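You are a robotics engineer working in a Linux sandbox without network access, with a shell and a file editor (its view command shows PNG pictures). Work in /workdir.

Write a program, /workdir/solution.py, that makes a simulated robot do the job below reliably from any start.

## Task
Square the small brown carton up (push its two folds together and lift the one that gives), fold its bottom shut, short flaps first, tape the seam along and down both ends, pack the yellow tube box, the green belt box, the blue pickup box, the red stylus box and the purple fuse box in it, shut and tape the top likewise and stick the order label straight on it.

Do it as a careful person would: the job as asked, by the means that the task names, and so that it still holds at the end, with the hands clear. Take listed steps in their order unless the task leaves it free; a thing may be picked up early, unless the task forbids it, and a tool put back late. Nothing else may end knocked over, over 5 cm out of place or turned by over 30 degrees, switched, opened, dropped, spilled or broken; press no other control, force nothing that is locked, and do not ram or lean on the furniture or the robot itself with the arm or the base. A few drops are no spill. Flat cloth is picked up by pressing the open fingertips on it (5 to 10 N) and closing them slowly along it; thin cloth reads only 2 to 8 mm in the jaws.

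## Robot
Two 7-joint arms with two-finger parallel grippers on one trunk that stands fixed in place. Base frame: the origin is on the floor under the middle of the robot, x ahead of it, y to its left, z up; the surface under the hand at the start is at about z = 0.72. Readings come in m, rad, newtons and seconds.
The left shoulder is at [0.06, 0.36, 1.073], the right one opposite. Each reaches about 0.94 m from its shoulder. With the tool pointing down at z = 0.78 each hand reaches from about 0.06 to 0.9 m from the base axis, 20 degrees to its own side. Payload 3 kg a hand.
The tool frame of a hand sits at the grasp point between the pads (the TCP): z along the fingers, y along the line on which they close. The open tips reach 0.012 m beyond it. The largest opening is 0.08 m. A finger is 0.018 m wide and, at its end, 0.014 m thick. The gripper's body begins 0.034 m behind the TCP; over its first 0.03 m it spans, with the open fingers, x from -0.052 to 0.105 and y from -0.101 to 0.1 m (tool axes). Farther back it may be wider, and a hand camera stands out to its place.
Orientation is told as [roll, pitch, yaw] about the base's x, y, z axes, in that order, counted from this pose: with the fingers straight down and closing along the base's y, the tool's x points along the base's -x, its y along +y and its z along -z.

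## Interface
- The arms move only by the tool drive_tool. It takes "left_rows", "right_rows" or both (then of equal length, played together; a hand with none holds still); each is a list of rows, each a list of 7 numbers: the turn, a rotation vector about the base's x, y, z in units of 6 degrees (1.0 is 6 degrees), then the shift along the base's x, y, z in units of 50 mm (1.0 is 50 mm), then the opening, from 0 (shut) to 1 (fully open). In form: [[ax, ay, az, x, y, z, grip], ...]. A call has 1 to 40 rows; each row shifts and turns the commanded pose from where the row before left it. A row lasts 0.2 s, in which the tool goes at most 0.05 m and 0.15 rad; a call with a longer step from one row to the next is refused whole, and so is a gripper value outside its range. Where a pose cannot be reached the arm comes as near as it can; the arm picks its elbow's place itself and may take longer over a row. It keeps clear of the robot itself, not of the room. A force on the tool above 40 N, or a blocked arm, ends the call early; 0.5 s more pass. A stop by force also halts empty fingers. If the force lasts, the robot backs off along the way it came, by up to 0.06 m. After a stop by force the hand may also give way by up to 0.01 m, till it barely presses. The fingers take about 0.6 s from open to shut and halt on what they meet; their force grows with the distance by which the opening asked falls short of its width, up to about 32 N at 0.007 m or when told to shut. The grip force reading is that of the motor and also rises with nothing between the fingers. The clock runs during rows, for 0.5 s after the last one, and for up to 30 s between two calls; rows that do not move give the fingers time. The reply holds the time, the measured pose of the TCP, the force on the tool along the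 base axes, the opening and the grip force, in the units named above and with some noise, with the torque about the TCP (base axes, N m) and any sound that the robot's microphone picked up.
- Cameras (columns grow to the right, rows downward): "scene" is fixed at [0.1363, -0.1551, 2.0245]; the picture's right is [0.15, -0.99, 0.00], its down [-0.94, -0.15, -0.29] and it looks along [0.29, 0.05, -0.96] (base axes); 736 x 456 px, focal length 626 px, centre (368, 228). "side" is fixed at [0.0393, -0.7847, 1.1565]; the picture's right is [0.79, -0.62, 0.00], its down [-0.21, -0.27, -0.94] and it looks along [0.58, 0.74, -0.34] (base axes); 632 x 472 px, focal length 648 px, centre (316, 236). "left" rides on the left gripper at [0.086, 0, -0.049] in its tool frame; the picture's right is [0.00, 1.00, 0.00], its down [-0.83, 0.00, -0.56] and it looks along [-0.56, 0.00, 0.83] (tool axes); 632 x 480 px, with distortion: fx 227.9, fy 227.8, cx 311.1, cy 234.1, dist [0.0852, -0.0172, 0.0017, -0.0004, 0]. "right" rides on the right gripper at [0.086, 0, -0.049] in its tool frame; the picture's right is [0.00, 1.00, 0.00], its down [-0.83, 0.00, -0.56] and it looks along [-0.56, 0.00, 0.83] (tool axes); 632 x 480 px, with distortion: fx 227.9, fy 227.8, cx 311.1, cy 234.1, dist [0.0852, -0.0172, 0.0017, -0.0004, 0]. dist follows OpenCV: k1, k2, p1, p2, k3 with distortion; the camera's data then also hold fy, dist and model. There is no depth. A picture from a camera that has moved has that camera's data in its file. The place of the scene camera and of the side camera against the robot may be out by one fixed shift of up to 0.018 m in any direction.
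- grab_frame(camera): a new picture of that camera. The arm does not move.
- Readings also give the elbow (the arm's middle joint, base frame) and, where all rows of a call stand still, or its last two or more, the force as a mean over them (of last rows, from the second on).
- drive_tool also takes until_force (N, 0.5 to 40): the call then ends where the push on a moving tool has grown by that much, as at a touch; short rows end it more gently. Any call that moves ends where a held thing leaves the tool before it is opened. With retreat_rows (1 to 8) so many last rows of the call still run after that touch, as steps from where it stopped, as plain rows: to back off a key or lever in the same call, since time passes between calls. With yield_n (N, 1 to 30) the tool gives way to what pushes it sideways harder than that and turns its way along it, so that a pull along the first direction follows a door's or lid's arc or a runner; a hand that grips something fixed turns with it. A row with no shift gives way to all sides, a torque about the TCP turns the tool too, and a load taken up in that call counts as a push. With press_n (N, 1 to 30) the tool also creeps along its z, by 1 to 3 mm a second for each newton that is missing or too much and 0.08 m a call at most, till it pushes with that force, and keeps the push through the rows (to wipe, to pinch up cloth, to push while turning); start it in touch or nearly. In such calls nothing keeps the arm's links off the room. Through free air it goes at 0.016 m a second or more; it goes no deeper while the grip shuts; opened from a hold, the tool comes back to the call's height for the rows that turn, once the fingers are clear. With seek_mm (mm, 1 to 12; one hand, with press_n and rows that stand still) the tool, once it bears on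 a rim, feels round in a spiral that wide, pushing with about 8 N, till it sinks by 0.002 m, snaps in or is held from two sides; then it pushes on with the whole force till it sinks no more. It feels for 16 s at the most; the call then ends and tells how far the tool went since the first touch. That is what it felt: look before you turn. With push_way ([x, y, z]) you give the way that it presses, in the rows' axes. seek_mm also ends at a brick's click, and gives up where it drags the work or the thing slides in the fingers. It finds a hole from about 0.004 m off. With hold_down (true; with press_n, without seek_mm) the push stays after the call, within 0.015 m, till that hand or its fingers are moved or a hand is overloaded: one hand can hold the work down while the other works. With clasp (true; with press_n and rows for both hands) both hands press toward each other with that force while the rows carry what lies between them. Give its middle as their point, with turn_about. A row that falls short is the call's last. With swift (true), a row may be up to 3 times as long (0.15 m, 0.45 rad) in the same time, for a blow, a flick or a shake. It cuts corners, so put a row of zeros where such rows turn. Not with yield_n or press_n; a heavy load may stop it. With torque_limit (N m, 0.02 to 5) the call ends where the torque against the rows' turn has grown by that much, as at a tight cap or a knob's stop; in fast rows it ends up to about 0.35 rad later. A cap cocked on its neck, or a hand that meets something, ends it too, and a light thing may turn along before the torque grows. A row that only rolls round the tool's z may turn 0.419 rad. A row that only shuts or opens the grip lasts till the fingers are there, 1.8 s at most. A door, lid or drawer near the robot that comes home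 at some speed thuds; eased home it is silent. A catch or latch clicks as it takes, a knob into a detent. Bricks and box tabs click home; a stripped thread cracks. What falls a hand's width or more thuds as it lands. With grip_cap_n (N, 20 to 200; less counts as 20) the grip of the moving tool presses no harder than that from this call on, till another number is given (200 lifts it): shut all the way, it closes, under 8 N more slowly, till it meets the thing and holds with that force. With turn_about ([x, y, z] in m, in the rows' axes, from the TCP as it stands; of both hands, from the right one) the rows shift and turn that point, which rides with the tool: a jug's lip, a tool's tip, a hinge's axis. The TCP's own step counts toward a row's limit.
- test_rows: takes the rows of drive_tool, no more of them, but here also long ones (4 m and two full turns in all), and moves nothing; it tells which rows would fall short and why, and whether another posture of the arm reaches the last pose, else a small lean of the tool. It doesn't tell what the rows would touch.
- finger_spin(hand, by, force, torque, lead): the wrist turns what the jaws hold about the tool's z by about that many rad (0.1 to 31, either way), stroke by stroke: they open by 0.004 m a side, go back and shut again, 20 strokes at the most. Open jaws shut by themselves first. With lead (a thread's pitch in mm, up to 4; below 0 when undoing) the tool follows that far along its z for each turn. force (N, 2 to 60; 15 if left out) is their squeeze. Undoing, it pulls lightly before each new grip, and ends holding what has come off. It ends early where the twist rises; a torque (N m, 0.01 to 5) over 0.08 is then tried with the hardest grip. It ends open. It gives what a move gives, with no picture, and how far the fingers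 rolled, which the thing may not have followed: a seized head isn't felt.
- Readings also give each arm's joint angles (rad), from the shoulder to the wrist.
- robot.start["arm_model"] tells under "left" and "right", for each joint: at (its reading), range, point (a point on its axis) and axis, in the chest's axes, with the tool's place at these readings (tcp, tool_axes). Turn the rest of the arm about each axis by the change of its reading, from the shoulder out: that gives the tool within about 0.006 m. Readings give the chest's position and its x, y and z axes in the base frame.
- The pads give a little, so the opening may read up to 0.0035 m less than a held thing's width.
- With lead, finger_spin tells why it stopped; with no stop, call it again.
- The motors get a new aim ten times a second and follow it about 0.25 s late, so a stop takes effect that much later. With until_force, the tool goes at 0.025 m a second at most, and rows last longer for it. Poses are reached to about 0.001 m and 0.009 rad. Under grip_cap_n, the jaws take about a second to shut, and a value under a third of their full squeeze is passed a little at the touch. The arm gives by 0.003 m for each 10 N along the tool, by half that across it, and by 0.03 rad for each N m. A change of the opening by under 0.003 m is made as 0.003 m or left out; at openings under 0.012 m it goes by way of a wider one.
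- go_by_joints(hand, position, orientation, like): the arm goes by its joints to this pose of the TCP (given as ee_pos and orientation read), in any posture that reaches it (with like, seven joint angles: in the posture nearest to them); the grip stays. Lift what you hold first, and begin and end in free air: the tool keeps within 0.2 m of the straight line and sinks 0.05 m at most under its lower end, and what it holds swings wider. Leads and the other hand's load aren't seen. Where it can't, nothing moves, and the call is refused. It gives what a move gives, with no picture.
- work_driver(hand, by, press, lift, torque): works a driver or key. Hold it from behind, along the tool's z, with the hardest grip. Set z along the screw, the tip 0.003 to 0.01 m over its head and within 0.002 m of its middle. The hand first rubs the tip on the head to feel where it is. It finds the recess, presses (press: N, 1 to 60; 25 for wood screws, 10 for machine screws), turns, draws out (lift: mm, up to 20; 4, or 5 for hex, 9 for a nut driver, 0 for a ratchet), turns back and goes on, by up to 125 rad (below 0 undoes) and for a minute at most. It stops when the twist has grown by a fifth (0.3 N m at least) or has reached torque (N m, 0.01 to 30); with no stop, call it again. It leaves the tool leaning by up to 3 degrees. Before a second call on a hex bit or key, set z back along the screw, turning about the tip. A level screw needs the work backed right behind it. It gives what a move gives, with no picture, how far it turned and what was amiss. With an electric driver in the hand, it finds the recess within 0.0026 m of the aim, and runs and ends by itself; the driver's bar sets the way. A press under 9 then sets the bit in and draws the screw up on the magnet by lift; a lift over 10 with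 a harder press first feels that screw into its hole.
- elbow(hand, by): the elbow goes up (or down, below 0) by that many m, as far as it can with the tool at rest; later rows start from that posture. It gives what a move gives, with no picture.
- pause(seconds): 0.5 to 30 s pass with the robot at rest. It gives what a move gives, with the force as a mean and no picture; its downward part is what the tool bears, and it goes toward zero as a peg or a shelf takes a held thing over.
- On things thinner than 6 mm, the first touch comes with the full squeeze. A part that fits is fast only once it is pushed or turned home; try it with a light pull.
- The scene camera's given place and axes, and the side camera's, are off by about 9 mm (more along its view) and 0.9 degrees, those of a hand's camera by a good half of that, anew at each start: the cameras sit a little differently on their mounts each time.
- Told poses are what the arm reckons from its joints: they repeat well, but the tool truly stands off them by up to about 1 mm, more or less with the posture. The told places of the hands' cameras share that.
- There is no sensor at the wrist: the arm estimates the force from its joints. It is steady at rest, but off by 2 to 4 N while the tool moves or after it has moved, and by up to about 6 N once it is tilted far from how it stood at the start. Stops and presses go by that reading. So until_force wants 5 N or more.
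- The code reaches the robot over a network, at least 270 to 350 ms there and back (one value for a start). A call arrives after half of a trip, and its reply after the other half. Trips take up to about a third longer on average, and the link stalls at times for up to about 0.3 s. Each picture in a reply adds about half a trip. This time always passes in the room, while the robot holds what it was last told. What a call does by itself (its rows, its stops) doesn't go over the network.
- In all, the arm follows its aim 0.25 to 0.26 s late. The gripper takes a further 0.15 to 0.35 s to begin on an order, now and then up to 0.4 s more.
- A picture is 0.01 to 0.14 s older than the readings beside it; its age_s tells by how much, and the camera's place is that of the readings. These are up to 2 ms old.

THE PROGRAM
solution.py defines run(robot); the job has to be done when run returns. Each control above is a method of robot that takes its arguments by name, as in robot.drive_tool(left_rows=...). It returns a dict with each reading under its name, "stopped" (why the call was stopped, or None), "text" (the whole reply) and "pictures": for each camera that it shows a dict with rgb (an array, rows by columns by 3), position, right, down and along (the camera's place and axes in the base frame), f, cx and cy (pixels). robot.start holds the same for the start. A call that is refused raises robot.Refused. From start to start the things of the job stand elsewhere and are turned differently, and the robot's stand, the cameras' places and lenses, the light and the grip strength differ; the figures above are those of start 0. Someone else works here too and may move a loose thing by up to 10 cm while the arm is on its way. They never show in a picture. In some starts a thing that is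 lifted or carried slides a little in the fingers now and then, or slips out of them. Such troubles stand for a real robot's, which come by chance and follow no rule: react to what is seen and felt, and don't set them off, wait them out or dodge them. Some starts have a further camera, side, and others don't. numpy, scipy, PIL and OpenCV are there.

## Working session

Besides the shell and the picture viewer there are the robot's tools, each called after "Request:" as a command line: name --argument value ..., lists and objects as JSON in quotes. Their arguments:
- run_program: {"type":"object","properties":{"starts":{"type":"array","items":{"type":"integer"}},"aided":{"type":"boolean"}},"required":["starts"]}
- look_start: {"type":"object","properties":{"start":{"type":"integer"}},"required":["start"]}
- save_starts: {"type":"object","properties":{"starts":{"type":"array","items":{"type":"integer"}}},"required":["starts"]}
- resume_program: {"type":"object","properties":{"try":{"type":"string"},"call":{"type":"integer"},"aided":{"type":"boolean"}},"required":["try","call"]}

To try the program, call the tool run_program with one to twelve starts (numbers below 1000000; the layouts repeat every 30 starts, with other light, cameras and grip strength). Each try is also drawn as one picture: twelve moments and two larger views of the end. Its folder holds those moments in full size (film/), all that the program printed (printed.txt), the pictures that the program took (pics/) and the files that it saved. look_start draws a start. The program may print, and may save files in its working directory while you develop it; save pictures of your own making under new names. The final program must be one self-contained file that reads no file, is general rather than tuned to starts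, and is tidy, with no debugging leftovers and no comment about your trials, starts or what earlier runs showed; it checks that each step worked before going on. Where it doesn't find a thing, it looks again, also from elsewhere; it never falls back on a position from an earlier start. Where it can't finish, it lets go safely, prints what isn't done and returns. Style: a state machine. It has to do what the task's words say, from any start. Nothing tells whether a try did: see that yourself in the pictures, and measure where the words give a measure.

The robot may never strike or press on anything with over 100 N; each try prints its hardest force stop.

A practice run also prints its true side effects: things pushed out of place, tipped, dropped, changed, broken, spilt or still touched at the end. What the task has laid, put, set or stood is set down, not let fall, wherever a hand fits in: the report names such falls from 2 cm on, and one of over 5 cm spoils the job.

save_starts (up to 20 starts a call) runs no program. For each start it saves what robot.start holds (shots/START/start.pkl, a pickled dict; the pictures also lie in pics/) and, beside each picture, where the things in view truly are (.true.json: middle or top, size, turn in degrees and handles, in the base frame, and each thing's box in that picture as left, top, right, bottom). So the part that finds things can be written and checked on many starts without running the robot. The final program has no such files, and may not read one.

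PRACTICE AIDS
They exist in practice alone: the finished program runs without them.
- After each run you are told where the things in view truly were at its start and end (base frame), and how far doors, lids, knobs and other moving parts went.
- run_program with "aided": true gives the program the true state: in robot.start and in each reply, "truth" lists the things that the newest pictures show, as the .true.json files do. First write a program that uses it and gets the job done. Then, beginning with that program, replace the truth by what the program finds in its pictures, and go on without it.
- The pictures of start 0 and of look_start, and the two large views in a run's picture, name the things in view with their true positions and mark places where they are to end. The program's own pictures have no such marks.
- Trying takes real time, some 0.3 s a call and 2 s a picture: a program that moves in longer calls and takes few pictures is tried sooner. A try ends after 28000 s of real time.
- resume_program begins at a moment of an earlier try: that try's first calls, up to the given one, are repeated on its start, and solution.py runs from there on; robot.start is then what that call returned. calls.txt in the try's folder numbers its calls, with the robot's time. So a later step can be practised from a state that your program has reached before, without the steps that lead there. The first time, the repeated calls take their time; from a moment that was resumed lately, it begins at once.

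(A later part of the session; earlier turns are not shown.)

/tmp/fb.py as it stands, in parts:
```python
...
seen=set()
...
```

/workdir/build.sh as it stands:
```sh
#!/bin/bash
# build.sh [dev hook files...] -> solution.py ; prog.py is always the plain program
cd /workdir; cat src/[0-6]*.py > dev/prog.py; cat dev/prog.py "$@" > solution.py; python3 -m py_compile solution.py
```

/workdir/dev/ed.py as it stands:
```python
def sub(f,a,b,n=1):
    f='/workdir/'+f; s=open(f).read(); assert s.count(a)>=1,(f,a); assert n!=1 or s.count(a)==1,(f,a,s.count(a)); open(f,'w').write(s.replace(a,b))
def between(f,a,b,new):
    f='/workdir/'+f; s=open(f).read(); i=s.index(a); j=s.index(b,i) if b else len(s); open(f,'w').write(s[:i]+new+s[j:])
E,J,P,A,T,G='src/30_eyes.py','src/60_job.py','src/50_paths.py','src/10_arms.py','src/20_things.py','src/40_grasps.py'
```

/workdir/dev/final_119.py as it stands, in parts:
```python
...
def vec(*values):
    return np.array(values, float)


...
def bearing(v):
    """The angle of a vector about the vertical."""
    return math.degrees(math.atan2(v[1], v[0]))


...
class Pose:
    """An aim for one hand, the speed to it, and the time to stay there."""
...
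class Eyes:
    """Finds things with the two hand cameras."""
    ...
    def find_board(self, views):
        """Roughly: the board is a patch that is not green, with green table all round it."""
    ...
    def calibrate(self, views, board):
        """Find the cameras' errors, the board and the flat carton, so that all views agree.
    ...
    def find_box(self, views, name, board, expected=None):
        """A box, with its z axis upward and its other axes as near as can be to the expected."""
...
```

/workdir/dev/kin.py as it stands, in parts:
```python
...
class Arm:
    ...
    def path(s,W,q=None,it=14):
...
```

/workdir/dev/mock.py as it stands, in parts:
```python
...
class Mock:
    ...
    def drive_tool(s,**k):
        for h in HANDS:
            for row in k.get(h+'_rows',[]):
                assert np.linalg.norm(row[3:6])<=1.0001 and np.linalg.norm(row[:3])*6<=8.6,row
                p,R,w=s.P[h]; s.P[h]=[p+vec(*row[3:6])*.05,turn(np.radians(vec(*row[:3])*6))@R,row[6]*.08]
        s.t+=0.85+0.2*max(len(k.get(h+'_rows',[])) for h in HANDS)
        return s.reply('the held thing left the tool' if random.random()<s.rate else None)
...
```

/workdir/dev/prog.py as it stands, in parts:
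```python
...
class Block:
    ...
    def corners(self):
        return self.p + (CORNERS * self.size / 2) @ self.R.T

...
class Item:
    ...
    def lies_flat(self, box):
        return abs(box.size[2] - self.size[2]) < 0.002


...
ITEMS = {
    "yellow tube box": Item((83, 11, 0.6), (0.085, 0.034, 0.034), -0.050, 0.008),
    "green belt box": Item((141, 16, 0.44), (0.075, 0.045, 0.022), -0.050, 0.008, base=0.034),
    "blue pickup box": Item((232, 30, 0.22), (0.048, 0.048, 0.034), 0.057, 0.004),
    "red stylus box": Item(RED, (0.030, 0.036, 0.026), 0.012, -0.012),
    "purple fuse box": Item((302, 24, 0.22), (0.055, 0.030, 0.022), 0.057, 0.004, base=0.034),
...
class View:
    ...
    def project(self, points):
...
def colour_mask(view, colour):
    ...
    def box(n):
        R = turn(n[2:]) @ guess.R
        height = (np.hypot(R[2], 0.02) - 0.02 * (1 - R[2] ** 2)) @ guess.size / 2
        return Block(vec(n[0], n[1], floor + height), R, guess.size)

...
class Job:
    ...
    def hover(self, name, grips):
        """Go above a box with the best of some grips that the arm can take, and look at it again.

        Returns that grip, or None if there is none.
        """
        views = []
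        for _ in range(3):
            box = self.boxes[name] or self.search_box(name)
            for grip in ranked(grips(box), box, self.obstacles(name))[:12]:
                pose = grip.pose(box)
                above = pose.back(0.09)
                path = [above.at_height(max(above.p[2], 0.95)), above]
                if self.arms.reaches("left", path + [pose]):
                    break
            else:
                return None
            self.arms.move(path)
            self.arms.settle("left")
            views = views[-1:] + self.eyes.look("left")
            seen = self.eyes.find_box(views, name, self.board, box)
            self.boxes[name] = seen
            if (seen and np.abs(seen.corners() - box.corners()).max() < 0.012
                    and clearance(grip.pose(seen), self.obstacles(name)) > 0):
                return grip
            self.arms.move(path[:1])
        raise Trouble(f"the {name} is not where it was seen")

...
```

View /tmp/m6020.png

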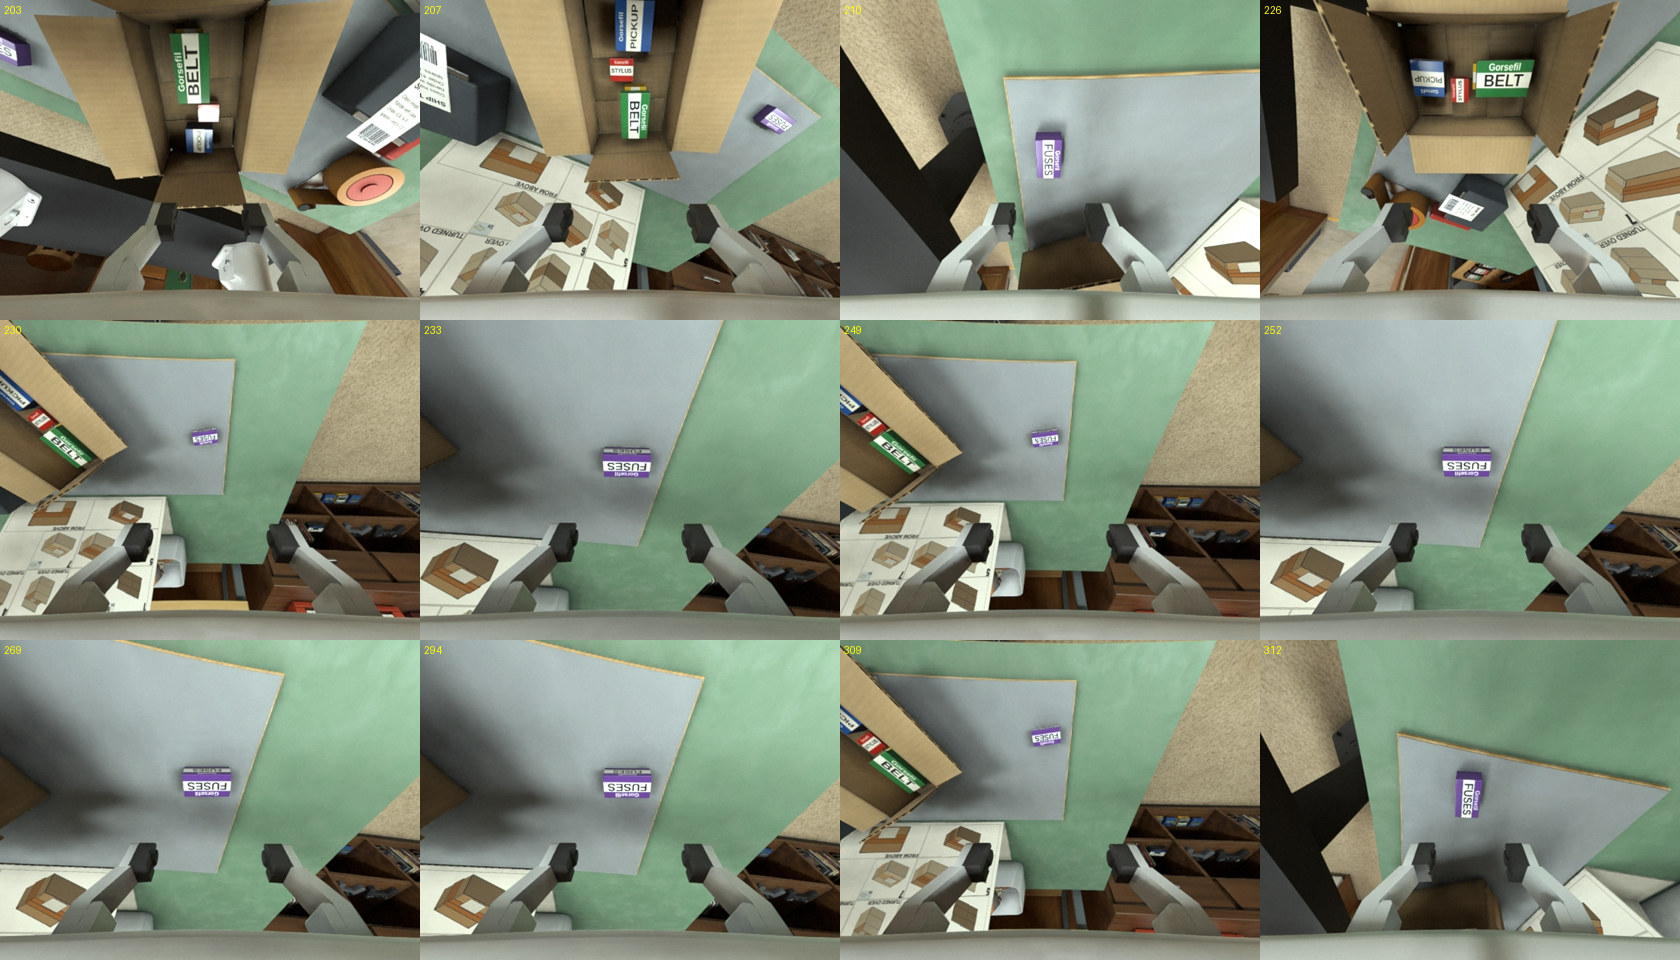

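```bash
cd /workdir; ls -t tools | head -40 | tr '\n' ' '; echo; cat tools/tape_plain.py | head -50; grep -n "def find_box" -A75 src/30_eyes.py; grep -n "def look" -B22 -A22 src/30_eyes.py
```

```text
tape_plain.py t.sh s.sh sq.py bx.py fk.py l.sh ex.py tt.py tr.py t.py it.py g.py f.py p.sh m.py tab.py mont.py 
import sys,glob,json,os,cv2,numpy as np
def pairs(d):
    fs=sorted(f for f in glob.glob(d+'/pics/*.json') if not os.path.basename(f).startswith('000'))
    cams=[os.path.basename(f)[:-5].split('_')[1] for f in fs]
    out=[]
    for i in range(2,len(fs)-1):
        if cams[i]=='left' and cams[i+1]=='right':
            a,b=[json.load(open(f)) for f in fs[i:i+2]]
            v=np.array(a['position'])-np.array(b['position']); z=a['position'][2]
            if abs(np.linalg.norm(v)-0.471)<0.012 and abs(a["position"][2]-b["position"][2])<0.012 and (abs(z-1.0735)<0.004 or abs(z-1.0065)<0.004):
                out.append((fs[i],fs[i+1],a,b))
    return out
def crop(f,c,mid):
    # a pinhole view aimed at the carton's end
    im=cv2.imread(f[:-5]+'.png'); p=np.array(c['position'])
    al=mid-p; al/=np.linalg.norm(al); r=np.cross(al,[0,0,1]); r/=np.linalg.norm(r); dn=np.cross(al,r)
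    u,v=np.meshgrid(np.arange(330)-165,np.arange(250)-125); rays=al+u[...,None]/300*r+v[...,None]/300*dn
    R=np.array([c['right'],c['down'],c['along']]); q=rays@R.T
    K=np.array([[c['f'],0,c['cx']],[0,c['fy'],c['cy']],[0,0,1]])
    px=cv2.projectPoints(q.reshape(-1,3),np.zeros(3),np.zeros(3),K,np.array(c['dist'],float))[0].reshape(250,330,2).astype(np.float32)
    o=cv2.remap(im,px,None,cv2.INTER_CUBIC); g=110/np.median(o[80:200,100:230].max(axis=2))*1.35
    return np.clip(o*g,0,255).astype(np.uint8)
rows=[]
ds=sorted(glob.glob('runs/%s_*'%sys.argv[1]))[int(sys.argv[2]):int(sys.argv[3])]
for d in ds:
    P=pairs(d); last={}
    for fa,fb,a,b in P: last[a['position'][2]>1.04]=(fa,fb,a,b)
    row=[]
    for k in (True,False):
        fa,fb,a,b=last[k]; mid=(np.array(a['position'])+b['position'])/2; mid[2]=a['position'][2]-0.26
        for f,c in ((fa,a),(fb,b)):
            o=crop(f,c,mid); cv2.putText(o,d[-4:]+(' bottom ' if k else ' top ')+os.path.basename(f)[:-5],(3,14),0,0.45,(0,255,0)); row.append(o)
    rows.append(np.hstack(row))
cv2.imwrite(sys.argv[4],np.vstack(rows))
365:    def find_box(self, views, name, board, expected=None):
366-        """A box, with its z axis upward and its other axes as near as can be to the expected."""
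367-        item = ITEMS[name]
368-        masks = [colour_mask(view, item.colour) for view in views]
369-        places = dense_places(views, masks, board.point(0.03, 0.19, 0), (0.27, 0.4),
370-                              BOARD_TOP + 0.015, (0.044, 0.044), 0.04)
371-        side = 1.6 * max(item.size) + 0.03
372-        best, box = 0.35, None
373-        for place in places:
374-            readings = box_hulls(views, item.colour, Block(place, np.eye(3), vec(side, side, 0.05)))
375-            for face, (k, hulls) in itertools.product(range(3), enumerate(readings)):
376-                doubt = 0.12 * (face > 0) + 0.018 * k       # boxes mostly lie on their usual face
377-                if hulls and best + doubt < 0.92:
378-                    support, found = measure_box(hulls, np.roll(item.size, face), board)
379-                    if support - doubt > best:
380-                        best, box = support - doubt, found
381-        if box is None or expected is None:
382-            return box
383-        turns = [Block(box.p, box.R @ rot(Z, 90 * k), box.size[[k % 2, 1 - k % 2, 2]])
384-                 for k in range(4)]
385-        return min(turns, key=lambda other: np.abs(other.corners() - expected.corners()).sum())
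386-
387-    def find_gun(self, views, board):
388-        """The frame of the tape gun, if it lies with its hub upward."""
389-        masks = [colour_mask(view, RED) for view in views]
390-        top = BOARD_TOP + GUN_HEIGHT + HUB[2]
391-        fits = []
392-        for hub in dense_places(views, masks, board.point(0, -0.2, 0), (0.25, 0.4), top,
393-                                (0.052, 0.052), 0.6):
394-            def redness(gun):
395-                points = np.array([gun.point(x, 0, -0.005) for x in np.linspace(0, 0.12, 12)])
396-                return sum(sample(mask, view.project(points)).sum()
397-                           for view, mask in zip(views, masks))
398-
399-            guess = max((Block(hub - rot(Z, yaw) @ HUB, rot(Z, yaw)) for yaw in range(0, 360, 3)),
400-                        key=redness)
401-            reaches = (16, 10, 6, 4, 3, 2, 2)
402-            fits.append(fit_gun(views, guess, [0.01, 0.01, 1e-4, 1e-4, 1e-4, 0.1], reaches))
403-            support, gun = fit_gun(views, guess, [0.01, 0.01, 0.01, 0.15, 0.15, 0.1], reaches)
404-            fits.append((support - 0.15, gun))
405-        support, gun = max(fits, key=FIRST, default=(0, None))
406-        return gun if support > 0.65 else None
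407-
408-    def find_gun_slide(self):
409-        """How far the gun has slid in the right hand, told by the inner edge of its roll."""
410-        hand = self.arms.pose("right")
411-        view = replace(self.look("right")[0], screens=[])
412-
413-        def scene(slide):
414-            core = Disc(hand.p + hand.R @ (ROLL_CORE + slide), hand.R, vec(0.0762, 0.0762, 0))
415-            return [(view, -view.light, [core])]
416-
417-        slide, support = fit(scene, np.zeros(3), [0.01, 0.002, 0.004],
418-                             (60, 40, 24, 16, 10, 6, 4, 3))
419-        return slide * vec(1, 0, 1) if support > 0.5 else None
420-
421-    def find_label(self, views, board):
422-        return fit_label(views, board.part((0.063, -0.208, 0.075), LABEL_SIZE))
423-
424-    def shows_inside(self, views, carton, name):
425-        """Whether a box's colour shows in the carton, outside dark corners whose grain has any."""
426-        bottom = Block(carton.point(0, 0, -0.05), rot(Z, carton.yaw), vec(0.11, 0.19, 0.05))
427-        for view in views:
428-            lit = view.light + np.maximum(0, np.maximum(view.warm, -view.yellow)) > math.log(40)
429-            mask = colour_mask(view, ITEMS[name].colour) * region(view, bottom) * lit
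430-            if cv2.erode(mask, np.ones((3, 3))).sum() > 10:
431-                return True
432-        return False
433-
434-    def taped(self, views, carton):
435-        """Whether tape shows all along the seam and, without a gap, well down both ends."""
436-        def contrast(near, up):
437-            return max(tape_contrast(view, carton, near, up) for view in views)
438-
439-        ends = (-LENGTH / 2 - CARD, LENGTH / 2 + CARD)
440-        return (all(contrast(near, 0.002) > 0.09 for near in np.linspace(-0.091, 0.091, 10))
264-    return label(numbers) if support > 0.5 else None
265-
266-
267-def tape_contrast(view, carton, near, up):
268-    """How much the middle of the carton differs from both its sides at a place along the seam."""
269-    lefts = np.add.outer((-0.043, 0, 0.043), np.linspace(-0.012, 0.012, 25))
270-    points = carton.point(0, near, up) + lefts[..., None] * azimuth(carton.yaw - carton.skew)
271-    if not view.shows(points + unit(view.p - points[1, 12]) * 0.01, carton.panels()).all():
272-        return 0.0
273-    shades = np.array([np.median(sample(channel, view.project(points)), axis=1)
274-                       for channel in (view.warm, view.yellow / 2, view.light / 4)])
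275-    return np.linalg.norm(shades @ vec(-0.5, 1, -0.5))
276-
277-
278-class Eyes:
279-    """Finds things with the two hand cameras."""
280-
281-    def __init__(self, arms):
282-        self.arms = arms
283-        self.mounts = {hand: np.zeros(6) for hand in HANDS}
284-        self.casts = {hand: np.zeros(2) for hand in HANDS}
285-
286:    def look(self, *hands):
287-        """New views from the cameras of these hands."""
288-        screens = [block for hand in HANDS
289-                   for block in hand_blocks(self.arms.pose(hand), self.arms.width(hand))]
290-        views = []
291-        for hand in hands:
292-            picture = self.arms.robot.grab_frame(camera=hand)["pictures"][hand]
293-            smooth = cv2.GaussianBlur(np.asarray(picture["rgb"], np.float32), (0, 0), 0.7)
294-            red, green, blue = cv2.split(np.log(smooth + 4))
295-            lens = np.array([[picture["f"], 0, picture["cx"]],
296-                             [0, picture.get("fy", picture["f"]), picture["cy"]], [0, 0, 1]])
297-            axes = frame(vec(*picture["along"]), vec(*picture["right"]))
298-            bend = vec(*picture.get("dist", [0] * 5))
299-            view = View(hand, vec(*picture["position"]), axes, lens, bend, green, red - green,
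300-                        green - blue, screens)
301-            views.append(view.corrected(self.mounts[hand], self.casts[hand]))
302-        return views
303-
304-    def find_board(self, views):
305-        """Roughly: the board is a patch that is not green, with green table all round it."""
306-        masks = [table_mask(view) for view in views]
307-        points, total, count = plan(views, masks, (0.55, -0.1), (0.5, 0.8), BOARD_TOP, 0.005)
308-        green = np.where(count > 0, total / np.maximum(count, 1) - 0.5, 0).astype(np.float32)
```

```bash
cd /workdir; export OMP_NUM_THREADS=1; ls runs/119_start6020/pics/*.png | sed 's/.*\///' | head -14 | tr '\n' ' '; cat runs/119_start6020/pics/233_left.json; echo; grep -n "def measure_box" -B48 -A40 src/30_eyes.py; grep -n "def hand_blocks" -A14 src/*.py
```

```text
000_left.png 000_right.png 000_scene.png 000_side.png 003_left.png 005_right.png 009_left.png 010_right.png 013_left.png 014_right.png 031_left.png 032_right.png 044_left.png 045_right.png {"position": [0.397, 0.3231, 0.8978], "right": [-0.167, 0.986, 0.0014], "down": [0.8184, 0.1377, 0.558], "along": [0.55, 0.0943, -0.8299], "f": 227.9, "cx": 311.1, "cy": 234.1, "fy": 227.8, "dist": [0.0852, -0.0172, 0.0017, -0.0004, 0], "model": "radial", "age_s": 0.11}
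171-            continue
172-
173-        def evidence(angle):
174-            turned = replace(carton, flaps=(*flaps[:k], angle, *flaps[k + 1:]))
175-            return flap_evidence(views, masks, turned) - min(10, abs(angle - flaps[k]) / 3)
176-
177-        flaps[k] = max(range(-30, 91, 4) if k < 2 else [*range(-102, 59, 4), 90], key=evidence)
178-    return replace(carton, flaps=tuple(flaps))
179-
180-
181-def measure_carton(views, masks, guess, flaps_known=False):
182-    _, carton = fit_carton(views, masks, guess, (30, 20, 12, 8, 5, 3))
183-    if carton.posture in ("inverted", "upright") and not flaps_known:
184-        carton = with_flaps_seen(views, masks, carton)
185-    return fit_carton(views, masks, carton, (6, 4, 3, 2))
186-
187-
188-def carton_guesses(views, masks, expected, board):
189-    """For each way that the carton may lie, the place on the board where it covers most card."""
190-    kinds = [Carton("lying", 0, 0, 0, skew) for skew in (88, 60, 30, 0)]
191-    kinds += [expected if posture == expected.posture else Carton(posture, 0, 0, 100)
192-              for posture in ("inverted", "on end", "upright")]
193-    places = [board.point(x, y, 0) * vec(1, 1, 0)
194-              for x in np.arange(-0.15, 0.16, 0.03) for y in np.arange(-0.24, 0.31, 0.03)]
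195-    for kind in kinds:
196-        guesses = []
197-        for yaw in kind.yaw + np.arange(-90, 90, 15):
198-            shape = replace(kind, x=0, y=0, yaw=yaw)
199-            points = np.vstack([panel.corners() for panel in shape.panels()])
200-            for place in places:
201-                card = sum(coverage(view, mask, points + place) for view, mask in zip(views, masks))
202-                guesses.append((card, replace(shape, x=place[0], y=place[1])))
203-        yield max(guesses, key=FIRST)[1]
204-
205-
206-def fit_box(hulls, guess, floor, tilt):
207-    """The support for the best box near a guess with its lowest corner on a floor, and that box."""
208-    def box(n):
209-        R = turn(n[2:]) @ guess.R
210-        height = (np.hypot(R[2], 0.02) - 0.02 * (1 - R[2] ** 2)) @ guess.size / 2
211-        return Block(vec(n[0], n[1], floor + height), R, guess.size)
212-
213-    numbers, support = fit(lambda n: [(view, hull, [box(n)]) for view, hull in hulls],
214-                           [*guess.p[:2], 0, 0, 0], [0.02, 0.02, tilt, tilt, 0.6],
215-                           (16, 12, 8, 6, 4, 3, 2, 2))
216-    return support, box(numbers)
217-
218-
219:def measure_box(hulls, size, board):
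220-    """The support for the box that fills some hulls, level or tilted, and that box."""
221-    view, hull = max(hulls, key=lambda pair: pair[1].sum())
222-    place = view.ground(np.argwhere(hull > 0.5).mean(axis=0)[::-1], BOARD_TOP + size[2] / 2)
223-    off_board = replace(furniture(board)[0], size=BOARD_SIZE + Z).distance(place)
224-    floors = [BOARD_TOP] * int(off_board < 0.015) + [TABLE_TOP] * int(off_board > -0.015)
225-    support, level = max((fit_box(hulls, Block(place, rot(Z, yaw), size), floor, 1e-4)
226-                          for yaw in range(0, 180, 30) for floor in floors), key=FIRST)
227-    tilted_support, tilted = max(
228-        (fit_box(hulls, replace(level, R=rot(azimuth(angle), 16) @ level.R), floors[-1], 0.25)
229-         for angle in range(0, 360, 90)), key=FIRST)
230-    tilted = tilted.upright()
231-    likely = -0.015 < off_board < 0.06 and tilted.R[2, 2] > 0.9     # astride the board's edge
232-    return max((support, level), (tilted_support - (0.03 if likely else 0.25), tilted), key=FIRST)
233-
234-
235-def fit_gun(views, guess, spread, reaches):
236-    """The support for the best gun near a guess, and that gun; the spread is in its own axes."""
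237-    def gun(n):
238-        return Block(guess.point(*n[:3]), guess.R @ turn(n[3:]))
239-
240-    masks = [colour_mask(view, RED) for view in views]
241-    numbers, support = fit(lambda n: [(view, mask, gun_parts(gun(n)))
242-                                      for view, mask in zip(views, masks)],
243-                           np.zeros(6), spread, reaches)
244-    return support, gun(numbers)
245-
246-
247-def fit_label(views, guess):
248-    """The white label that lies near a guess, or None."""
249-    hulls = []
250-    for view in views:
251-        inside = region(view, guess.part((0, 0, 0), (0.13, 0.1, 0.01))) > 0
252-        if inside.any():
253-            white = (ramp(view.light - np.percentile(view.light[inside], 90), -0.32, -0.12)
254-                     * ramp(np.hypot(view.warm, view.yellow), 0.3, 0.2))
255-            hulls += [(view, hull) for hull in [hull_of(white * inside)] if hull is not None]
256-
257-    def label(n):
258-        return replace(guess, p=guess.p + vec(*n[:2], 0), R=rot(Z, n[2]) @ guess.R)
259-
src/30_eyes.py:6:def hand_blocks(pose, opening):
src/30_eyes.py-7-    """The parts of a hand, a little too large."""
src/30_eyes.py-8-    hand = Block(pose.p, pose.R)
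src/30_eyes.py-9-    return ([hand.part((0, side * (opening / 2 + 0.015), -0.011), (0.022, 0.034, 0.05))
src/30_eyes.py-10-             for side in (1, -1)]
src/30_eyes.py-11-            + [hand.part((0, 0, -0.085), (0.056, 0.21, 0.104)),
src/30_eyes.py-12-               hand.part((0.093, 0, -0.06), (0.04, 0.04, 0.04)),
src/30_eyes.py-13-               hand.part((0, 0, -0.2), (0.1, 0.1, 0.14))])
src/30_eyes.py-14-
src/30_eyes.py-15-
src/30_eyes.py-16-def card_mask(view):
src/30_eyes.py-17-    return np.minimum(ramp(view.warm, 0.03, 0.21), ramp(view.yellow, 0.07, 0.3))
src/30_eyes.py-18-
src/30_eyes.py-19-
src/30_eyes.py-20-def table_mask(view):
```

```bash
cd /workdir; export OMP_NUM_THREADS=1; cat > tools/replay.py <<'EOF'
import sys,glob,json,os,importlib.util,numpy as np
from PIL import Image
def load(path='dev/final_119.py'):
    spec=importlib.util.spec_from_file_location('S',path); S=importlib.util.module_from_spec(spec); sys.modules['S']=S; spec.loader.exec_module(S); return S
class Fake:
    def __init__(s,S,d): s.S=S; s.d=d; s.robot=s; s.pics={}
    def set(s,*ns):
        s.pics={}
        for n in ns:
            f=glob.glob(f'{s.d}/pics/{n:03d}_*.json')[0]; c=json.load(open(f)); c['rgb']=np.array(Image.open(f[:-5]+'.png').convert('RGB'))
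            s.pics[os.path.basename(f)[4:-5]]=c
        return list(s.pics)
    def grab_frame(s,camera): return {'pictures':{camera:s.pics[camera]}}
    def width(s,hand): return 0.08
    def pose(s,hand):
        S=s.S
        if hand not in s.pics: return S.Pose(S.vec(0,0,3),np.eye(3))
        c=s.pics[hand]; C=np.array([c['right'],c['down'],c['along']]).T
        T=np.array([[0,1,0],[-0.83,0,-0.56],[-0.56,0,0.83]]).T; T=T/np.linalg.norm(T,axis=0)
        R=C@T.T; return S.Pose(np.array(c['position'])-R@np.array([0.086,0,-0.049]),R)
def setup(S,d):
    a=Fake(S,d); e=S.Eyes(a)
    ns=sorted(int(os.path.basename(f)[:3]) for f in glob.glob(d+'/pics/*.json') if not os.path.basename(f).startswith('000'))
    look=lambda *n: e.look(*a.set(*n))
    v=look(*ns[:2]); b=e.find_board(v); v+=look(*ns[2:4])+look(*ns[4:6])
    v,b,c=e.calibrate(v,b)
    return e,look,b,c,v
EOF
python3 - <<'EOF'
import sys; sys.path.insert(0,'tools')
from replay import *
S=load(); e,look,b,c,v=setup(S,'runs/119_start6020')
print(b.p)
name='purple fuse box'
def show(t,x): print(t, None if x is None else (x.p.round(4), x.size, round(S.bearing(x.R[:,0]),1), x.R[2,2].round(3)))
show('survey',e.find_box(v,name,b))
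for ns in ((210,),(228,230),(233,),(245,247),(247,249),(252,),(264,266),(269,),(288,291),(294,),(307,309),(312,)):
    vs=sum((look(n) for n in ns),[])
    show(ns,e.find_box(vs,name,b))
EOF
```

```text
[0.5078976  0.00132143 0.73      ]
survey (array([0.388, 0.307, 0.741]), array([0.055, 0.03 , 0.022]), 89.4, np.float64(1.0))
(210,) (array([0.3895, 0.307 , 0.741 ]), array([0.055, 0.03 , 0.022]), 89.9, np.float64(1.0))
(228, 230) (array([0.4824, 0.3361, 0.745 ]), array([0.022, 0.055, 0.03 ]), 9.4, np.float64(1.0))
(233,) (array([0.4882, 0.3367, 0.741 ]), array([0.055, 0.03 , 0.022]), 98.7, np.float64(1.0))
(245, 247) (array([0.4749, 0.3385, 0.745 ]), array([0.022, 0.055, 0.03 ]), 8.8, np.float64(1.0))
(247, 249) (array([0.4747, 0.3376, 0.745 ]), array([0.022, 0.055, 0.03 ]), -172.1, np.float64(1.0))
(252,) (array([0.4813, 0.3377, 0.741 ]), array([0.055, 0.03 , 0.022]), 98.4, np.float64(1.0))
(264, 266) (array([0.4521, 0.3387, 0.745 ]), array([0.022, 0.055, 0.03 ]), 8.4, np.float64(1.0))
(269,) (array([0.459 , 0.3389, 0.741 ]), array([0.055, 0.03 , 0.022]), 98.6, np.float64(1.0))
(288, 291) (array([0.4519, 0.3383, 0.745 ]), array([0.022, 0.055, 0.03 ]), 8.7, np.float64(1.0))
(294,) (array([0.4592, 0.339 , 0.741 ]), array([0.055, 0.03 , 0.022]), 98.9, np.float64(1.0))
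(307, 309) (array([0.4316, 0.3395, 0.741 ]), array([0.055, 0.03 , 0.022]), 101.5, np.float64(1.0))
(312,) (array([0.4307, 0.3399, 0.741 ]), array([0.055, 0.03 , 0.022]), 98.6, np.float64(1.0))
```

```bash
cd /workdir; cat > solution.py <<'EOF'
def run(robot):
    r = robot.drive_tool(left_rows=[[0, 0, 0, 0, 0, -0.155 / 6 / 0.05, 0.0]] * 6)
    print(r["text"][:420]); print(r["stopped"])
    robot.grab_frame(camera="left"); robot.grab_frame(camera="right")
EOF
ls runs/119_start6021/pics/*.png | sed 's/.*\///' | tr '\n' ' '
```

```text
000_left.png 000_right.png 000_scene.png 000_side.png 002_left.png 003_right.png 006_left.png 007_right.png 009_left.png 010_right.png 017_left.png 031_left.png 032_right.png 048_left.png 049_right.png 060_left.png 061_right.png 069_left.png 070_right.png 078_right.png 080_right.png 084_right.png 092_right.png 118_left.png 119_right.png 124_right.png 136_left.png 137_right.png 142_left.png 143_right.png 147_left.png 154_left.png 155_right.png 159_left.png 162_left.png 169_left.png 170_right.png 174_left.png 178_left.png 184_left.png 185_right.png 190_left.png 193_left.png 211_left.png 212_right.png 216_left.png 219_left.png 221_left.png 223_left.png 226_left.png 239_left.png 246_left.png 247_right.png 251_left.png 254_left.png 260_left.png 261_right.png 266_left.png 268_left.png 269_right.png 275_left.png 276_right.png 285_right.png 287_right.png 289_right.png 295_right.png 320_left.png 321_right.png 326_right.png 328_right.png 343_left.png 344_right.png 351_left.png 352_right.png 
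```

Request:
resume_program --try "119_start6021" --call 164

```text
start 6021: the program ran to its end; ended at 408 s after 3 calls; force stops 0; side effects: sc stylus is still touched; picture: runs/123_start6021/film.png
truly, at the start (base frame, m): small brown carton middle [0.577, 0.06, 0.732], turned -91.0 degrees; yellow tube box middle [0.731, 0.245, 0.747], turned -91.0 degrees; small brown carton inside top [0.54, 0.061, 0.801], turned -91.0 degrees; green belt box middle [0.726, 0.069, 0.741], turned 80.0 degrees; blue pickup box middle [0.501, 0.32, 0.747], turned 0.0 degrees; red stylus box middle [0.565, 0.213, 0.743], turned -91.0 degrees; purple fuse box middle [0.5, 0.229, 0.741], turned 56.0 degrees; order label middle [0.659, -0.267, 0.805], turned -91.0 degrees; small brown carton back top flap middle [0.652, -0.076, 0.74], turned to 0.0 degrees (shut 90.0, open 0.0); small brown carton right top flap middle [0.647, -0.109, 0.734], turned to -0.0 degrees (shut 90.0, open 0.0); small brown carton back wall middle [0.574, -0.075, 0.74], turned to 178.0 degrees (shut 90.0, open 0.0); label feeder middle [0.697, -0.268, 0.767], turned -91.0 degrees; small brown carton right wall middle [0.574, -0.108, 0.734], turned to 2.0 degrees (shut 90.0, open 0.0); packing job board middle [0.6, -0.058, 0.725], turned -91.0 degrees; small brown carton back bottom flap middle [0.497, -0.073, 0.74], turned to 0.0 degrees (shut 90.0, open 0.0); small brown carton right bottom flap middle [0.5, -0.106, 0.734], turned to -0.0 degrees (shut 90.0, open 0.0)
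truly, at the end (base frame, m): small brown carton middle [0.564, -0.077, 0.775], turned -169.0 degrees; yellow tube box middle [0.594, 0.006, 0.754], turned 10.0 degrees; small brown carton inside top [0.551, -0.009, 0.738], turned -169.0 degrees; green belt box middle [0.593, 0.006, 0.782], turned -169.0 degrees; blue pickup box middle [0.489, -0.017, 0.754], turned -80.0 degrees; red stylus box middle [0.587, 0.281, 0.762], turned -90.0 degrees; purple fuse box middle [0.5, 0.229, 0.741], turned 56.0 degrees; order label middle [0.659, -0.267, 0.805], turned -91.0 degrees; small brown carton back top flap middle [0.525, 0.092, 0.822], turned to -82.8 degrees (shut 90.0, open 0.0); small brown carton back wall middle [0.532, 0.058, 0.775], turned to 92.9 degrees (shut 90.0, open 0.0); small brown carton front top flap middle [0.571, -0.11, 0.823], turned to -81.9 degrees (shut 90.0, open 0.0); small brown carton back bottom flap middle [0.538, 0.024, 0.732], turned to 90.2 degrees (shut 90.0, open 0.0); label feeder middle [0.697, -0.268, 0.767], turned -91.0 degrees; small brown carton left wall middle [0.648, 0.01, 0.775], turned to 87.1 degrees (shut 90.0, open 0.0); small brown carton left bottom flap middle [0.615, 0.002, 0.736], turned to 89.9 degrees (shut 90.0, open 0.0); small brown carton left top flap middle [0.648, 0.01, 0.849], turned to 0.0 degrees (shut 90.0, open 0.0)
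truly, parts that move: small brown carton back top flap turns from 90 (shut) to 0 (open) degrees: 0 at the start, -82.8 to 0 on the way, -82.8 at the end; small brown carton right top flap turns from 90 (shut) to 0 (open) degrees: -0 at the start, -0 to 0.3 on the way, 0.3 at the end; small brown carton back wall turns from 90 (shut) to 0 (open) degrees: 178 at the start, 92.9 to 178 on the way, 92.9 at the end; small brown carton right wall turns from 90 (shut) to 0 (open) degrees: 2 at the start, 2 to 2 on the way, 2 at the end; small brown carton back bottom flap turns from 90 (shut) to 0 (open) degrees: 0 at the start, 0 to 90.2 on the way, 90.2 at the end; small brown carton right bottom flap turns from 90 (shut) to 0 (open) degrees: -0 at the start, -0 to -0 on the way, -0 at the end; small brown carton front top flap turns from 90 (shut) to 0 (open) degrees: -81.9 at the start, -81.9 to -81.9 on the way, -81.9 at the end; small brown carton left top flap turns from 90 (shut) to 0 (open) degrees: 0 at the start, 0 to 0 on the way, 0 at the end
t: 407.0
left_ee_pos: [0.5872, 0.2811, 0.7744]
left_orientation: [0.002, -0.002, -1.571]
left_wrist_force: [0.3, 1.1, -0.3]
left_ft_torque: [-0.15, 0.07, 0.09]
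left_gripper_width: 0.0291
left_grasp_force: 17.1
left_joint angles: [0.773, 0.62, -0.559, 2.208, 0.707, 0.494, -1.913]
left_elbow: [0.2621, 0.2231, 1.29]
right_ee_pos: [0.5941, -0.2549, 1.0201]
right_orientation: [0.001, -0.449, 1.756]
right_wrist_force: [0.3
None
```

```bash
cd /workdir; cp dev/final_119.py solution.py
```

```text
(no output)
```

```bash
cd /workdir; cat > solution.py <<'EOF'
def run(robot):
    print(robot.start["text"][:330]); print(robot.start["stopped"])
    robot.grab_frame(camera="left"); robot.grab_frame(camera="right")
EOF
```

```text
(no output)
```

Request:
resume_program --try "119_start6021" --call 166

```text
start 6021: the program ran to its end; ended at 410 s after 2 calls; force stops 1, the hardest at 40 N; side effects: sc stylus is still touched; picture: runs/124_start6021/film.png
truly, at the start (base frame, m): small brown carton middle [0.577, 0.06, 0.732], turned -91.0 degrees; yellow tube box middle [0.731, 0.245, 0.747], turned -91.0 degrees; small brown carton inside top [0.54, 0.061, 0.801], turned -91.0 degrees; green belt box middle [0.726, 0.069, 0.741], turned 80.0 degrees; blue pickup box middle [0.501, 0.32, 0.747], turned 0.0 degrees; red stylus box middle [0.565, 0.213, 0.743], turned -91.0 degrees; purple fuse box middle [0.5, 0.229, 0.741], turned 56.0 degrees; order label middle [0.659, -0.267, 0.805], turned -91.0 degrees; small brown carton back top flap middle [0.652, -0.076, 0.74], turned to 0.0 degrees (shut 90.0, open 0.0); small brown carton right top flap middle [0.647, -0.109, 0.734], turned to -0.0 degrees (shut 90.0, open 0.0); small brown carton back wall middle [0.574, -0.075, 0.74], turned to 178.0 degrees (shut 90.0, open 0.0); label feeder middle [0.697, -0.268, 0.767], turned -91.0 degrees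; small brown carton right wall middle [0.574, -0.108, 0.734], turned to 2.0 degrees (shut 90.0, open 0.0); packing job board middle [0.6, -0.058, 0.725], turned -91.0 degrees; small brown carton back bottom flap middle [0.497, -0.073, 0.74], turned to 0.0 degrees (shut 90.0, open 0.0); small brown carton right bottom flap middle [0.5, -0.106, 0.734], turned to -0.0 degrees (shut 90.0, open 0.0)
truly, at the end (base frame, m): small brown carton middle [0.564, -0.077, 0.775], turned -169.0 degrees; yellow tube box middle [0.594, 0.006, 0.754], turned 10.0 degrees; small brown carton inside top [0.551, -0.009, 0.738], turned -169.0 degrees; green belt box middle [0.593, 0.006, 0.782], turned -169.0 degrees; blue pickup box middle [0.489, -0.017, 0.754], turned -80.0 degrees; red stylus box middle [0.587, 0.281, 0.743], turned -90.0 degrees; purple fuse box middle [0.5, 0.229, 0.741], turned 56.0 degrees; order label middle [0.659, -0.267, 0.805], turned -91.0 degrees; small brown carton back top flap middle [0.525, 0.092, 0.822], turned to -82.8 degrees (shut 90.0, open 0.0); small brown carton back wall middle [0.532, 0.058, 0.775], turned to 92.9 degrees (shut 90.0, open 0.0); small brown carton front top flap middle [0.571, -0.11, 0.823], turned to -81.9 degrees (shut 90.0, open 0.0); small brown carton back bottom flap middle [0.538, 0.024, 0.732], turned to 90.2 degrees (shut 90.0, open 0.0); label feeder middle [0.697, -0.268, 0.767], turned -91.0 degrees; small brown carton left wall middle [0.648, 0.01, 0.775], turned to 87.1 degrees (shut 90.0, open 0.0); small brown carton left bottom flap middle [0.615, 0.002, 0.736], turned to 89.9 degrees (shut 90.0, open 0.0); small brown carton left top flap middle [0.648, 0.01, 0.849], turned to 0.0 degrees (shut 90.0,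 open 0.0)
truly, parts that move: small brown carton back top flap turns from 90 (shut) to 0 (open) degrees: 0 at the start, -82.8 to 0 on the way, -82.8 at the end; small brown carton right top flap turns from 90 (shut) to 0 (open) degrees: -0 at the start, -0 to 0.3 on the way, 0.3 at the end; small brown carton back wall turns from 90 (shut) to 0 (open) degrees: 178 at the start, 92.9 to 178 on the way, 92.9 at the end; small brown carton right wall turns from 90 (shut) to 0 (open) degrees: 2 at the start, 2 to 2 on the way, 2 at the end; small brown carton back bottom flap turns from 90 (shut) to 0 (open) degrees: 0 at the start, 0 to 90.2 on the way, 90.2 at the end; small brown carton right bottom flap turns from 90 (shut) to 0 (open) degrees: -0 at the start, -0 to -0 on the way, -0 at the end; small brown carton front top flap turns from 90 (shut) to 0 (open) degrees: -81.9 at the start, -81.9 to -81.9 on the way, -81.9 at the end; small brown carton left top flap turns from 90 (shut) to 0 (open) degrees: 0 at the start, 0 to 0 on the way, 0 at the end
t: 409.0
left_ee_pos: [0.5865, 0.281, 0.7564]
left_orientation: [-0.002, 0.0, -1.573]
left_wrist_force: [0.9, 0.6, 1.5]
left_ft_torque: [-0.01, 0.29, 0.23]
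left_gripper_width: 0.0291
left_grasp_force: 17.6
left_joint angles: [0.738, 0.658, -0.513, 2.192, 0.733, 0.466, -1.932]
left_elbow: [0.2719, 0.2218, 1.279]
right_ee_pos: [0.
stopped in row 5 (left hand): the force on the tool passed its limit at 40 N (the readings are from after the stop); the commanded pose is now the measured one
```

```bash
cd /workdir; cp dev/final_119.py solution.py
```

```text
(no output)
```

```bash
cd /workdir; export OMP_NUM_THREADS=1; diff -r src src_119 && echo "src = tested"; python3 - <<'EOF'
exec(open('dev/ed.py').read())
sub(J,'''            if (seen and np.abs(seen.corners() - box.corners()).max() < 0.012
                    and clearance''','''            if (seen and np.allclose(seen.size, box.size)       # it lies as the grip supposes
                    and np.abs(seen.corners() - box.corners()).max() < 0.012
                    and clearance''')
EOF
diff -r src src_119; for d in runs/11[0-9]_start*; do n=$(wc -l < $d/calls.txt); t=$(tail -1 $d/calls.txt | cut -d' ' -f2); r=$(grep -c test_rows $d/calls.txt); echo "$d calls=$n t=$t tests=$r $(grep -c '^In ' $d/printed.txt)"; done | grep -v "^runs/11[3-8]"
```

```text
src = tested
diff -r src/60_job.py src_119/60_job.py
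588,589c588
<             if (seen and np.allclose(seen.size, box.size)       # it lies as the grip supposes
<                     and np.abs(seen.corners() - box.corners()).max() < 0.012
---
>             if (seen and np.abs(seen.corners() - box.corners()).max() < 0.012
runs/110_start7021 calls=278 t=717.1 tests=9 1
runs/110_start7036 calls=282 t=742.5 tests=13 2
runs/110_start7039 calls=366 t=936.7 tests=11 5
runs/110_start7042 calls=274 t=731.1 tests=11 1
runs/110_start7043 calls=299 t=797.7 tests=14 3
runs/110_start7045 calls=257 t=722.0 tests=9 0
runs/110_start7046 calls=253 t=694.9 tests=9 1
runs/110_start7047 calls=299 t=796.9 tests=13 2
runs/110_start7048 calls=268 t=665.8 tests=11 0
runs/110_start7049 calls=289 t=746.3 tests=10 2
runs/110_start7056 calls=323 t=762.0 tests=17 2
runs/110_start7068 calls=349 t=850.9 tests=16 5
runs/111_start7082 calls=263 t=672.0 tests=11 0
runs/111_start7083 calls=271 t=708.4 tests=12 1
runs/111_start7085 calls=320 t=811.5 tests=14 2
runs/111_start7087 calls=262 t=690.4 tests=9 0
runs/111_start7089 calls=269 t=723.1 tests=12 0
runs/111_start7091 calls=331 t=857.4 tests=15 1
runs/111_start7094 calls=261 t=697.5 tests=9 0
runs/111_start7098 calls=259 t=707.2 tests=11 0
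runs/111_start7099 calls=275 t=714.3 tests=11 0
runs/111_start7100 calls=260 t=693.5 tests=13 0
runs/111_start7103 calls=260 t=731.6 tests=9 0
runs/111_start7107 calls=294 t=766.2 tests=13 1
runs/112_start6000 calls=250 t=659.0 tests=11 0
runs/112_start6001 calls=313 t=755.2 tests=15 2
runs/112_start6002 calls=296 t=711.9 tests=13 1
runs/112_start6003 calls=311 t=830.7 tests=10 2
runs/112_start6004 calls=260 t=685.3 tests=11 0
runs/112_start6005 calls=273 t=685.5 tests=11 0
runs/112_start6006 calls=312 t=737.0 tests=18 1
runs/112_start6007 calls=261 t=707.1 tests=9 0
runs/112_start6008 calls=280 t=724.5 tests=13 0
runs/112_start6009 calls=254 t=674.5 tests=9 0
runs/112_start6010 calls=290 t=740.5 tests=12 1
runs/112_start6011 calls=310 t=806.5 tests=19 0
runs/119_start6012 calls=281 t=705.5 tests=12 1
runs/119_start6013 calls=270 t=685.2 tests=11 0
runs/119_start6014 calls=269 t=693.7 tests=10 1
runs/119_start6015 calls=296 t=725.7 tests=15 1
runs/119_start6016 calls=278 t=670.7 tests=13 0
runs/119_start6017 calls=257 t=664.8 tests=9 0
runs/119_start6018 calls=263 t=669.0 tests=11 0
runs/119_start6019 calls=267 t=677.8 tests=11 0
runs/119_start6020 calls=355 t=920.2 tests=18 2
runs/119_start6021 calls=306 t=738.6 tests=13 1
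runs/119_start6022 calls=268 t=698.1 tests=9 0
runs/119_start6023 calls=294 t=781.4 tests=11 1
```

```bash
cd /workdir; export OMP_NUM_THREADS=1; nproc; cat > tools/hovers.py <<'EOF'
import sys; sys.path.insert(0,'tools')
from replay import *
from multiprocessing import Pool
def job(d):
    S=load(); e,look,b,c,v=setup(S,d)
    known={n:e.find_box(v,n,b) for n in S.ITEMS}; out=[]
    fs=sorted(glob.glob(d+'/pics/*_left.json'))
    for f in fs[4:]:
        cam=json.load(open(f)); n=int(os.path.basename(f)[:3])
        if cam['position'][2]>0.925: continue
        vs=look(n); P=e.arms.pose('left'); aim=P.p+P.R[:,2]*0.095
        res=[]
        for name in S.ITEMS:
            m=S.colour_mask(vs[0],S.ITEMS[name].colour); px=vs[0].project(aim[None])[0].astype(int)
            res.append((m[max(0,px[1]-45):px[1]+45,max(0,px[0]-45):px[0]+45].sum(),name))
        s,name=max(res)
        if s<150: continue
        k=known[name]; x=e.find_box(vs,name,b,k)
        if x is None: out.append(f'{n}:{name.split()[1]} none'); continue
        same=k is not None and np.allclose(x.size,k.size); moved=k is None or np.linalg.norm(x.p-k.p)>0.015
        out.append(f'{n}:{name.split()[1]}'+('' if same and not moved else ' moved' if moved else ' SIZE%s>%s'%((k.size*1000).astype(int),(x.size*1000).astype(int)))+('' if S.ITEMS[name].lies_flat(x) else ' SIDE'))
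        known[name]=x
    return d[-9:]+' '+', '.join(out)
if __name__=='__main__':
    with Pool(int(os.cpu_count())) as p:
        for r in p.imap(job,sorted(glob.glob('runs/119_*')+glob.glob('runs/112_*'))): print(r,flush=True)
EOF
time timeout 500 python3 tools/hovers.py
```

```text
1
start6000 123:tube, 139:belt, 154:pickup, 169:stylus, 182:stylus moved, 197:fuse
start6001 120:tube, 125:tube, 138:tube moved, 153:belt, 169:pickup, 194:pickup moved, 209:stylus, 224:fuse, 247:fuse moved, 252:fuse, 264:fuse moved
start6002 17:stylus, 145:tube, 160:belt, 185:belt moved, 189:belt, 202:belt moved, 217:pickup, 232:stylus moved, 247:fuse
start6003 21:stylus, 151:tube, 166:belt, 182:pickup, 211:pickup, 226:stylus moved, 241:fuse
start6004 19:stylus, 137:tube, 152:belt, 167:pickup, 183:stylus moved, 198:fuse, 211:fuse moved
start6005 17:tube, 145:tube moved, 160:belt, 175:pickup, 190:stylus, 203:stylus moved, 218:fuse
start6006 128:tube, 142:tube moved, 146:tube, 161:belt, 176:pickup, 201:pickup moved, 216:stylus, 229:stylus moved, 244:fuse, 257:fuse moved
start6007 130:tube, 145:belt, 161:pickup, 176:stylus, 189:stylus moved, 208:fuse
start6008 16:stylus, 32:fuse, 153:tube, 166:tube moved, 181:belt, 196:pickup, 212:stylus moved, 227:fuse moved
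start6009 20:stylus, 143:tube, 158:belt, 174:pickup, 189:stylus moved, 204:fuse
start6010 16:stylus, 143:tube, 158:belt, 174:pickup, 189:stylus moved, 204:fuse, 230:fuse moved, 243:fuse moved
start6011 176:tube, 191:belt, 206:pickup, 221:stylus, 234:stylus moved, 249:fuse, 262:fuse moved
start6012 16:stylus, 145:tube, 161:belt, 176:pickup, 200:pickup moved, 215:stylus moved, 230:fuse
start6013 16:pickup, 33:stylus, 153:tube, 168:belt, 183:pickup moved, 199:stylus moved, 214:fuse
start6014 18:stylus, 158:tube, 173:belt, 189:pickup, 204:stylus moved, 219:fuse
start6015 128:tube, 143:belt, 167:belt moved, 171:belt, 184:belt, 199:pickup, 214:stylus, 227:stylus moved, 242:fuse
start6016 17:belt, 150:tube, 165:belt moved, 180:pickup, 196:stylus, 209:stylus moved, 224:fuse
start6017 124:tube, 140:belt, 155:pickup, 170:stylus, 183:stylus moved, 199:fuse
start6018 18:fuse, 146:tube, 161:belt, 177:pickup, 192:stylus, 210:fuse moved
start6019 15:stylus, 153:tube, 168:belt, 183:pickup, 199:stylus moved, 214:fuse
start6020 132:tube, 148:belt, 163:pickup, 178:stylus, 191:stylus moved, 210:fuse, 233:fuse moved, 252:fuse, 269:fuse moved, 294:fuse, 312:fuse moved
start6021 17:belt, 147:tube, 162:belt moved, 178:pickup, 193:stylus, 226:stylus, 239:stylus moved, 254:fuse
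start6022 17:stylus, 152:tube, 167:belt, 183:pickup, 198:stylus moved, 213:fuse
start6023 133:tube, 148:belt, 164:pickup, 176:pickup, 191:stylus, 204:stylus moved, 219:fuse
real	3m16.636s
user	6m20.980s
sys	0m5.841s
```

```bash
cd /workdir; export OMP_NUM_THREADS=1; ./build.sh; python3 -m py_compile solution.py && diff solution.py dev/final_119.py; awk 'length>100' solution.py | wc -l; cp -r src src_125; cp solution.py dev/final_125.py
```

```text
2040,2041c2040
<             if (seen and np.allclose(seen.size, box.size)       # it lies as the grip supposes
<                     and np.abs(seen.corners() - box.corners()).max() < 0.012
---
>             if (seen and np.abs(seen.corners() - box.corners()).max() < 0.012
0
```

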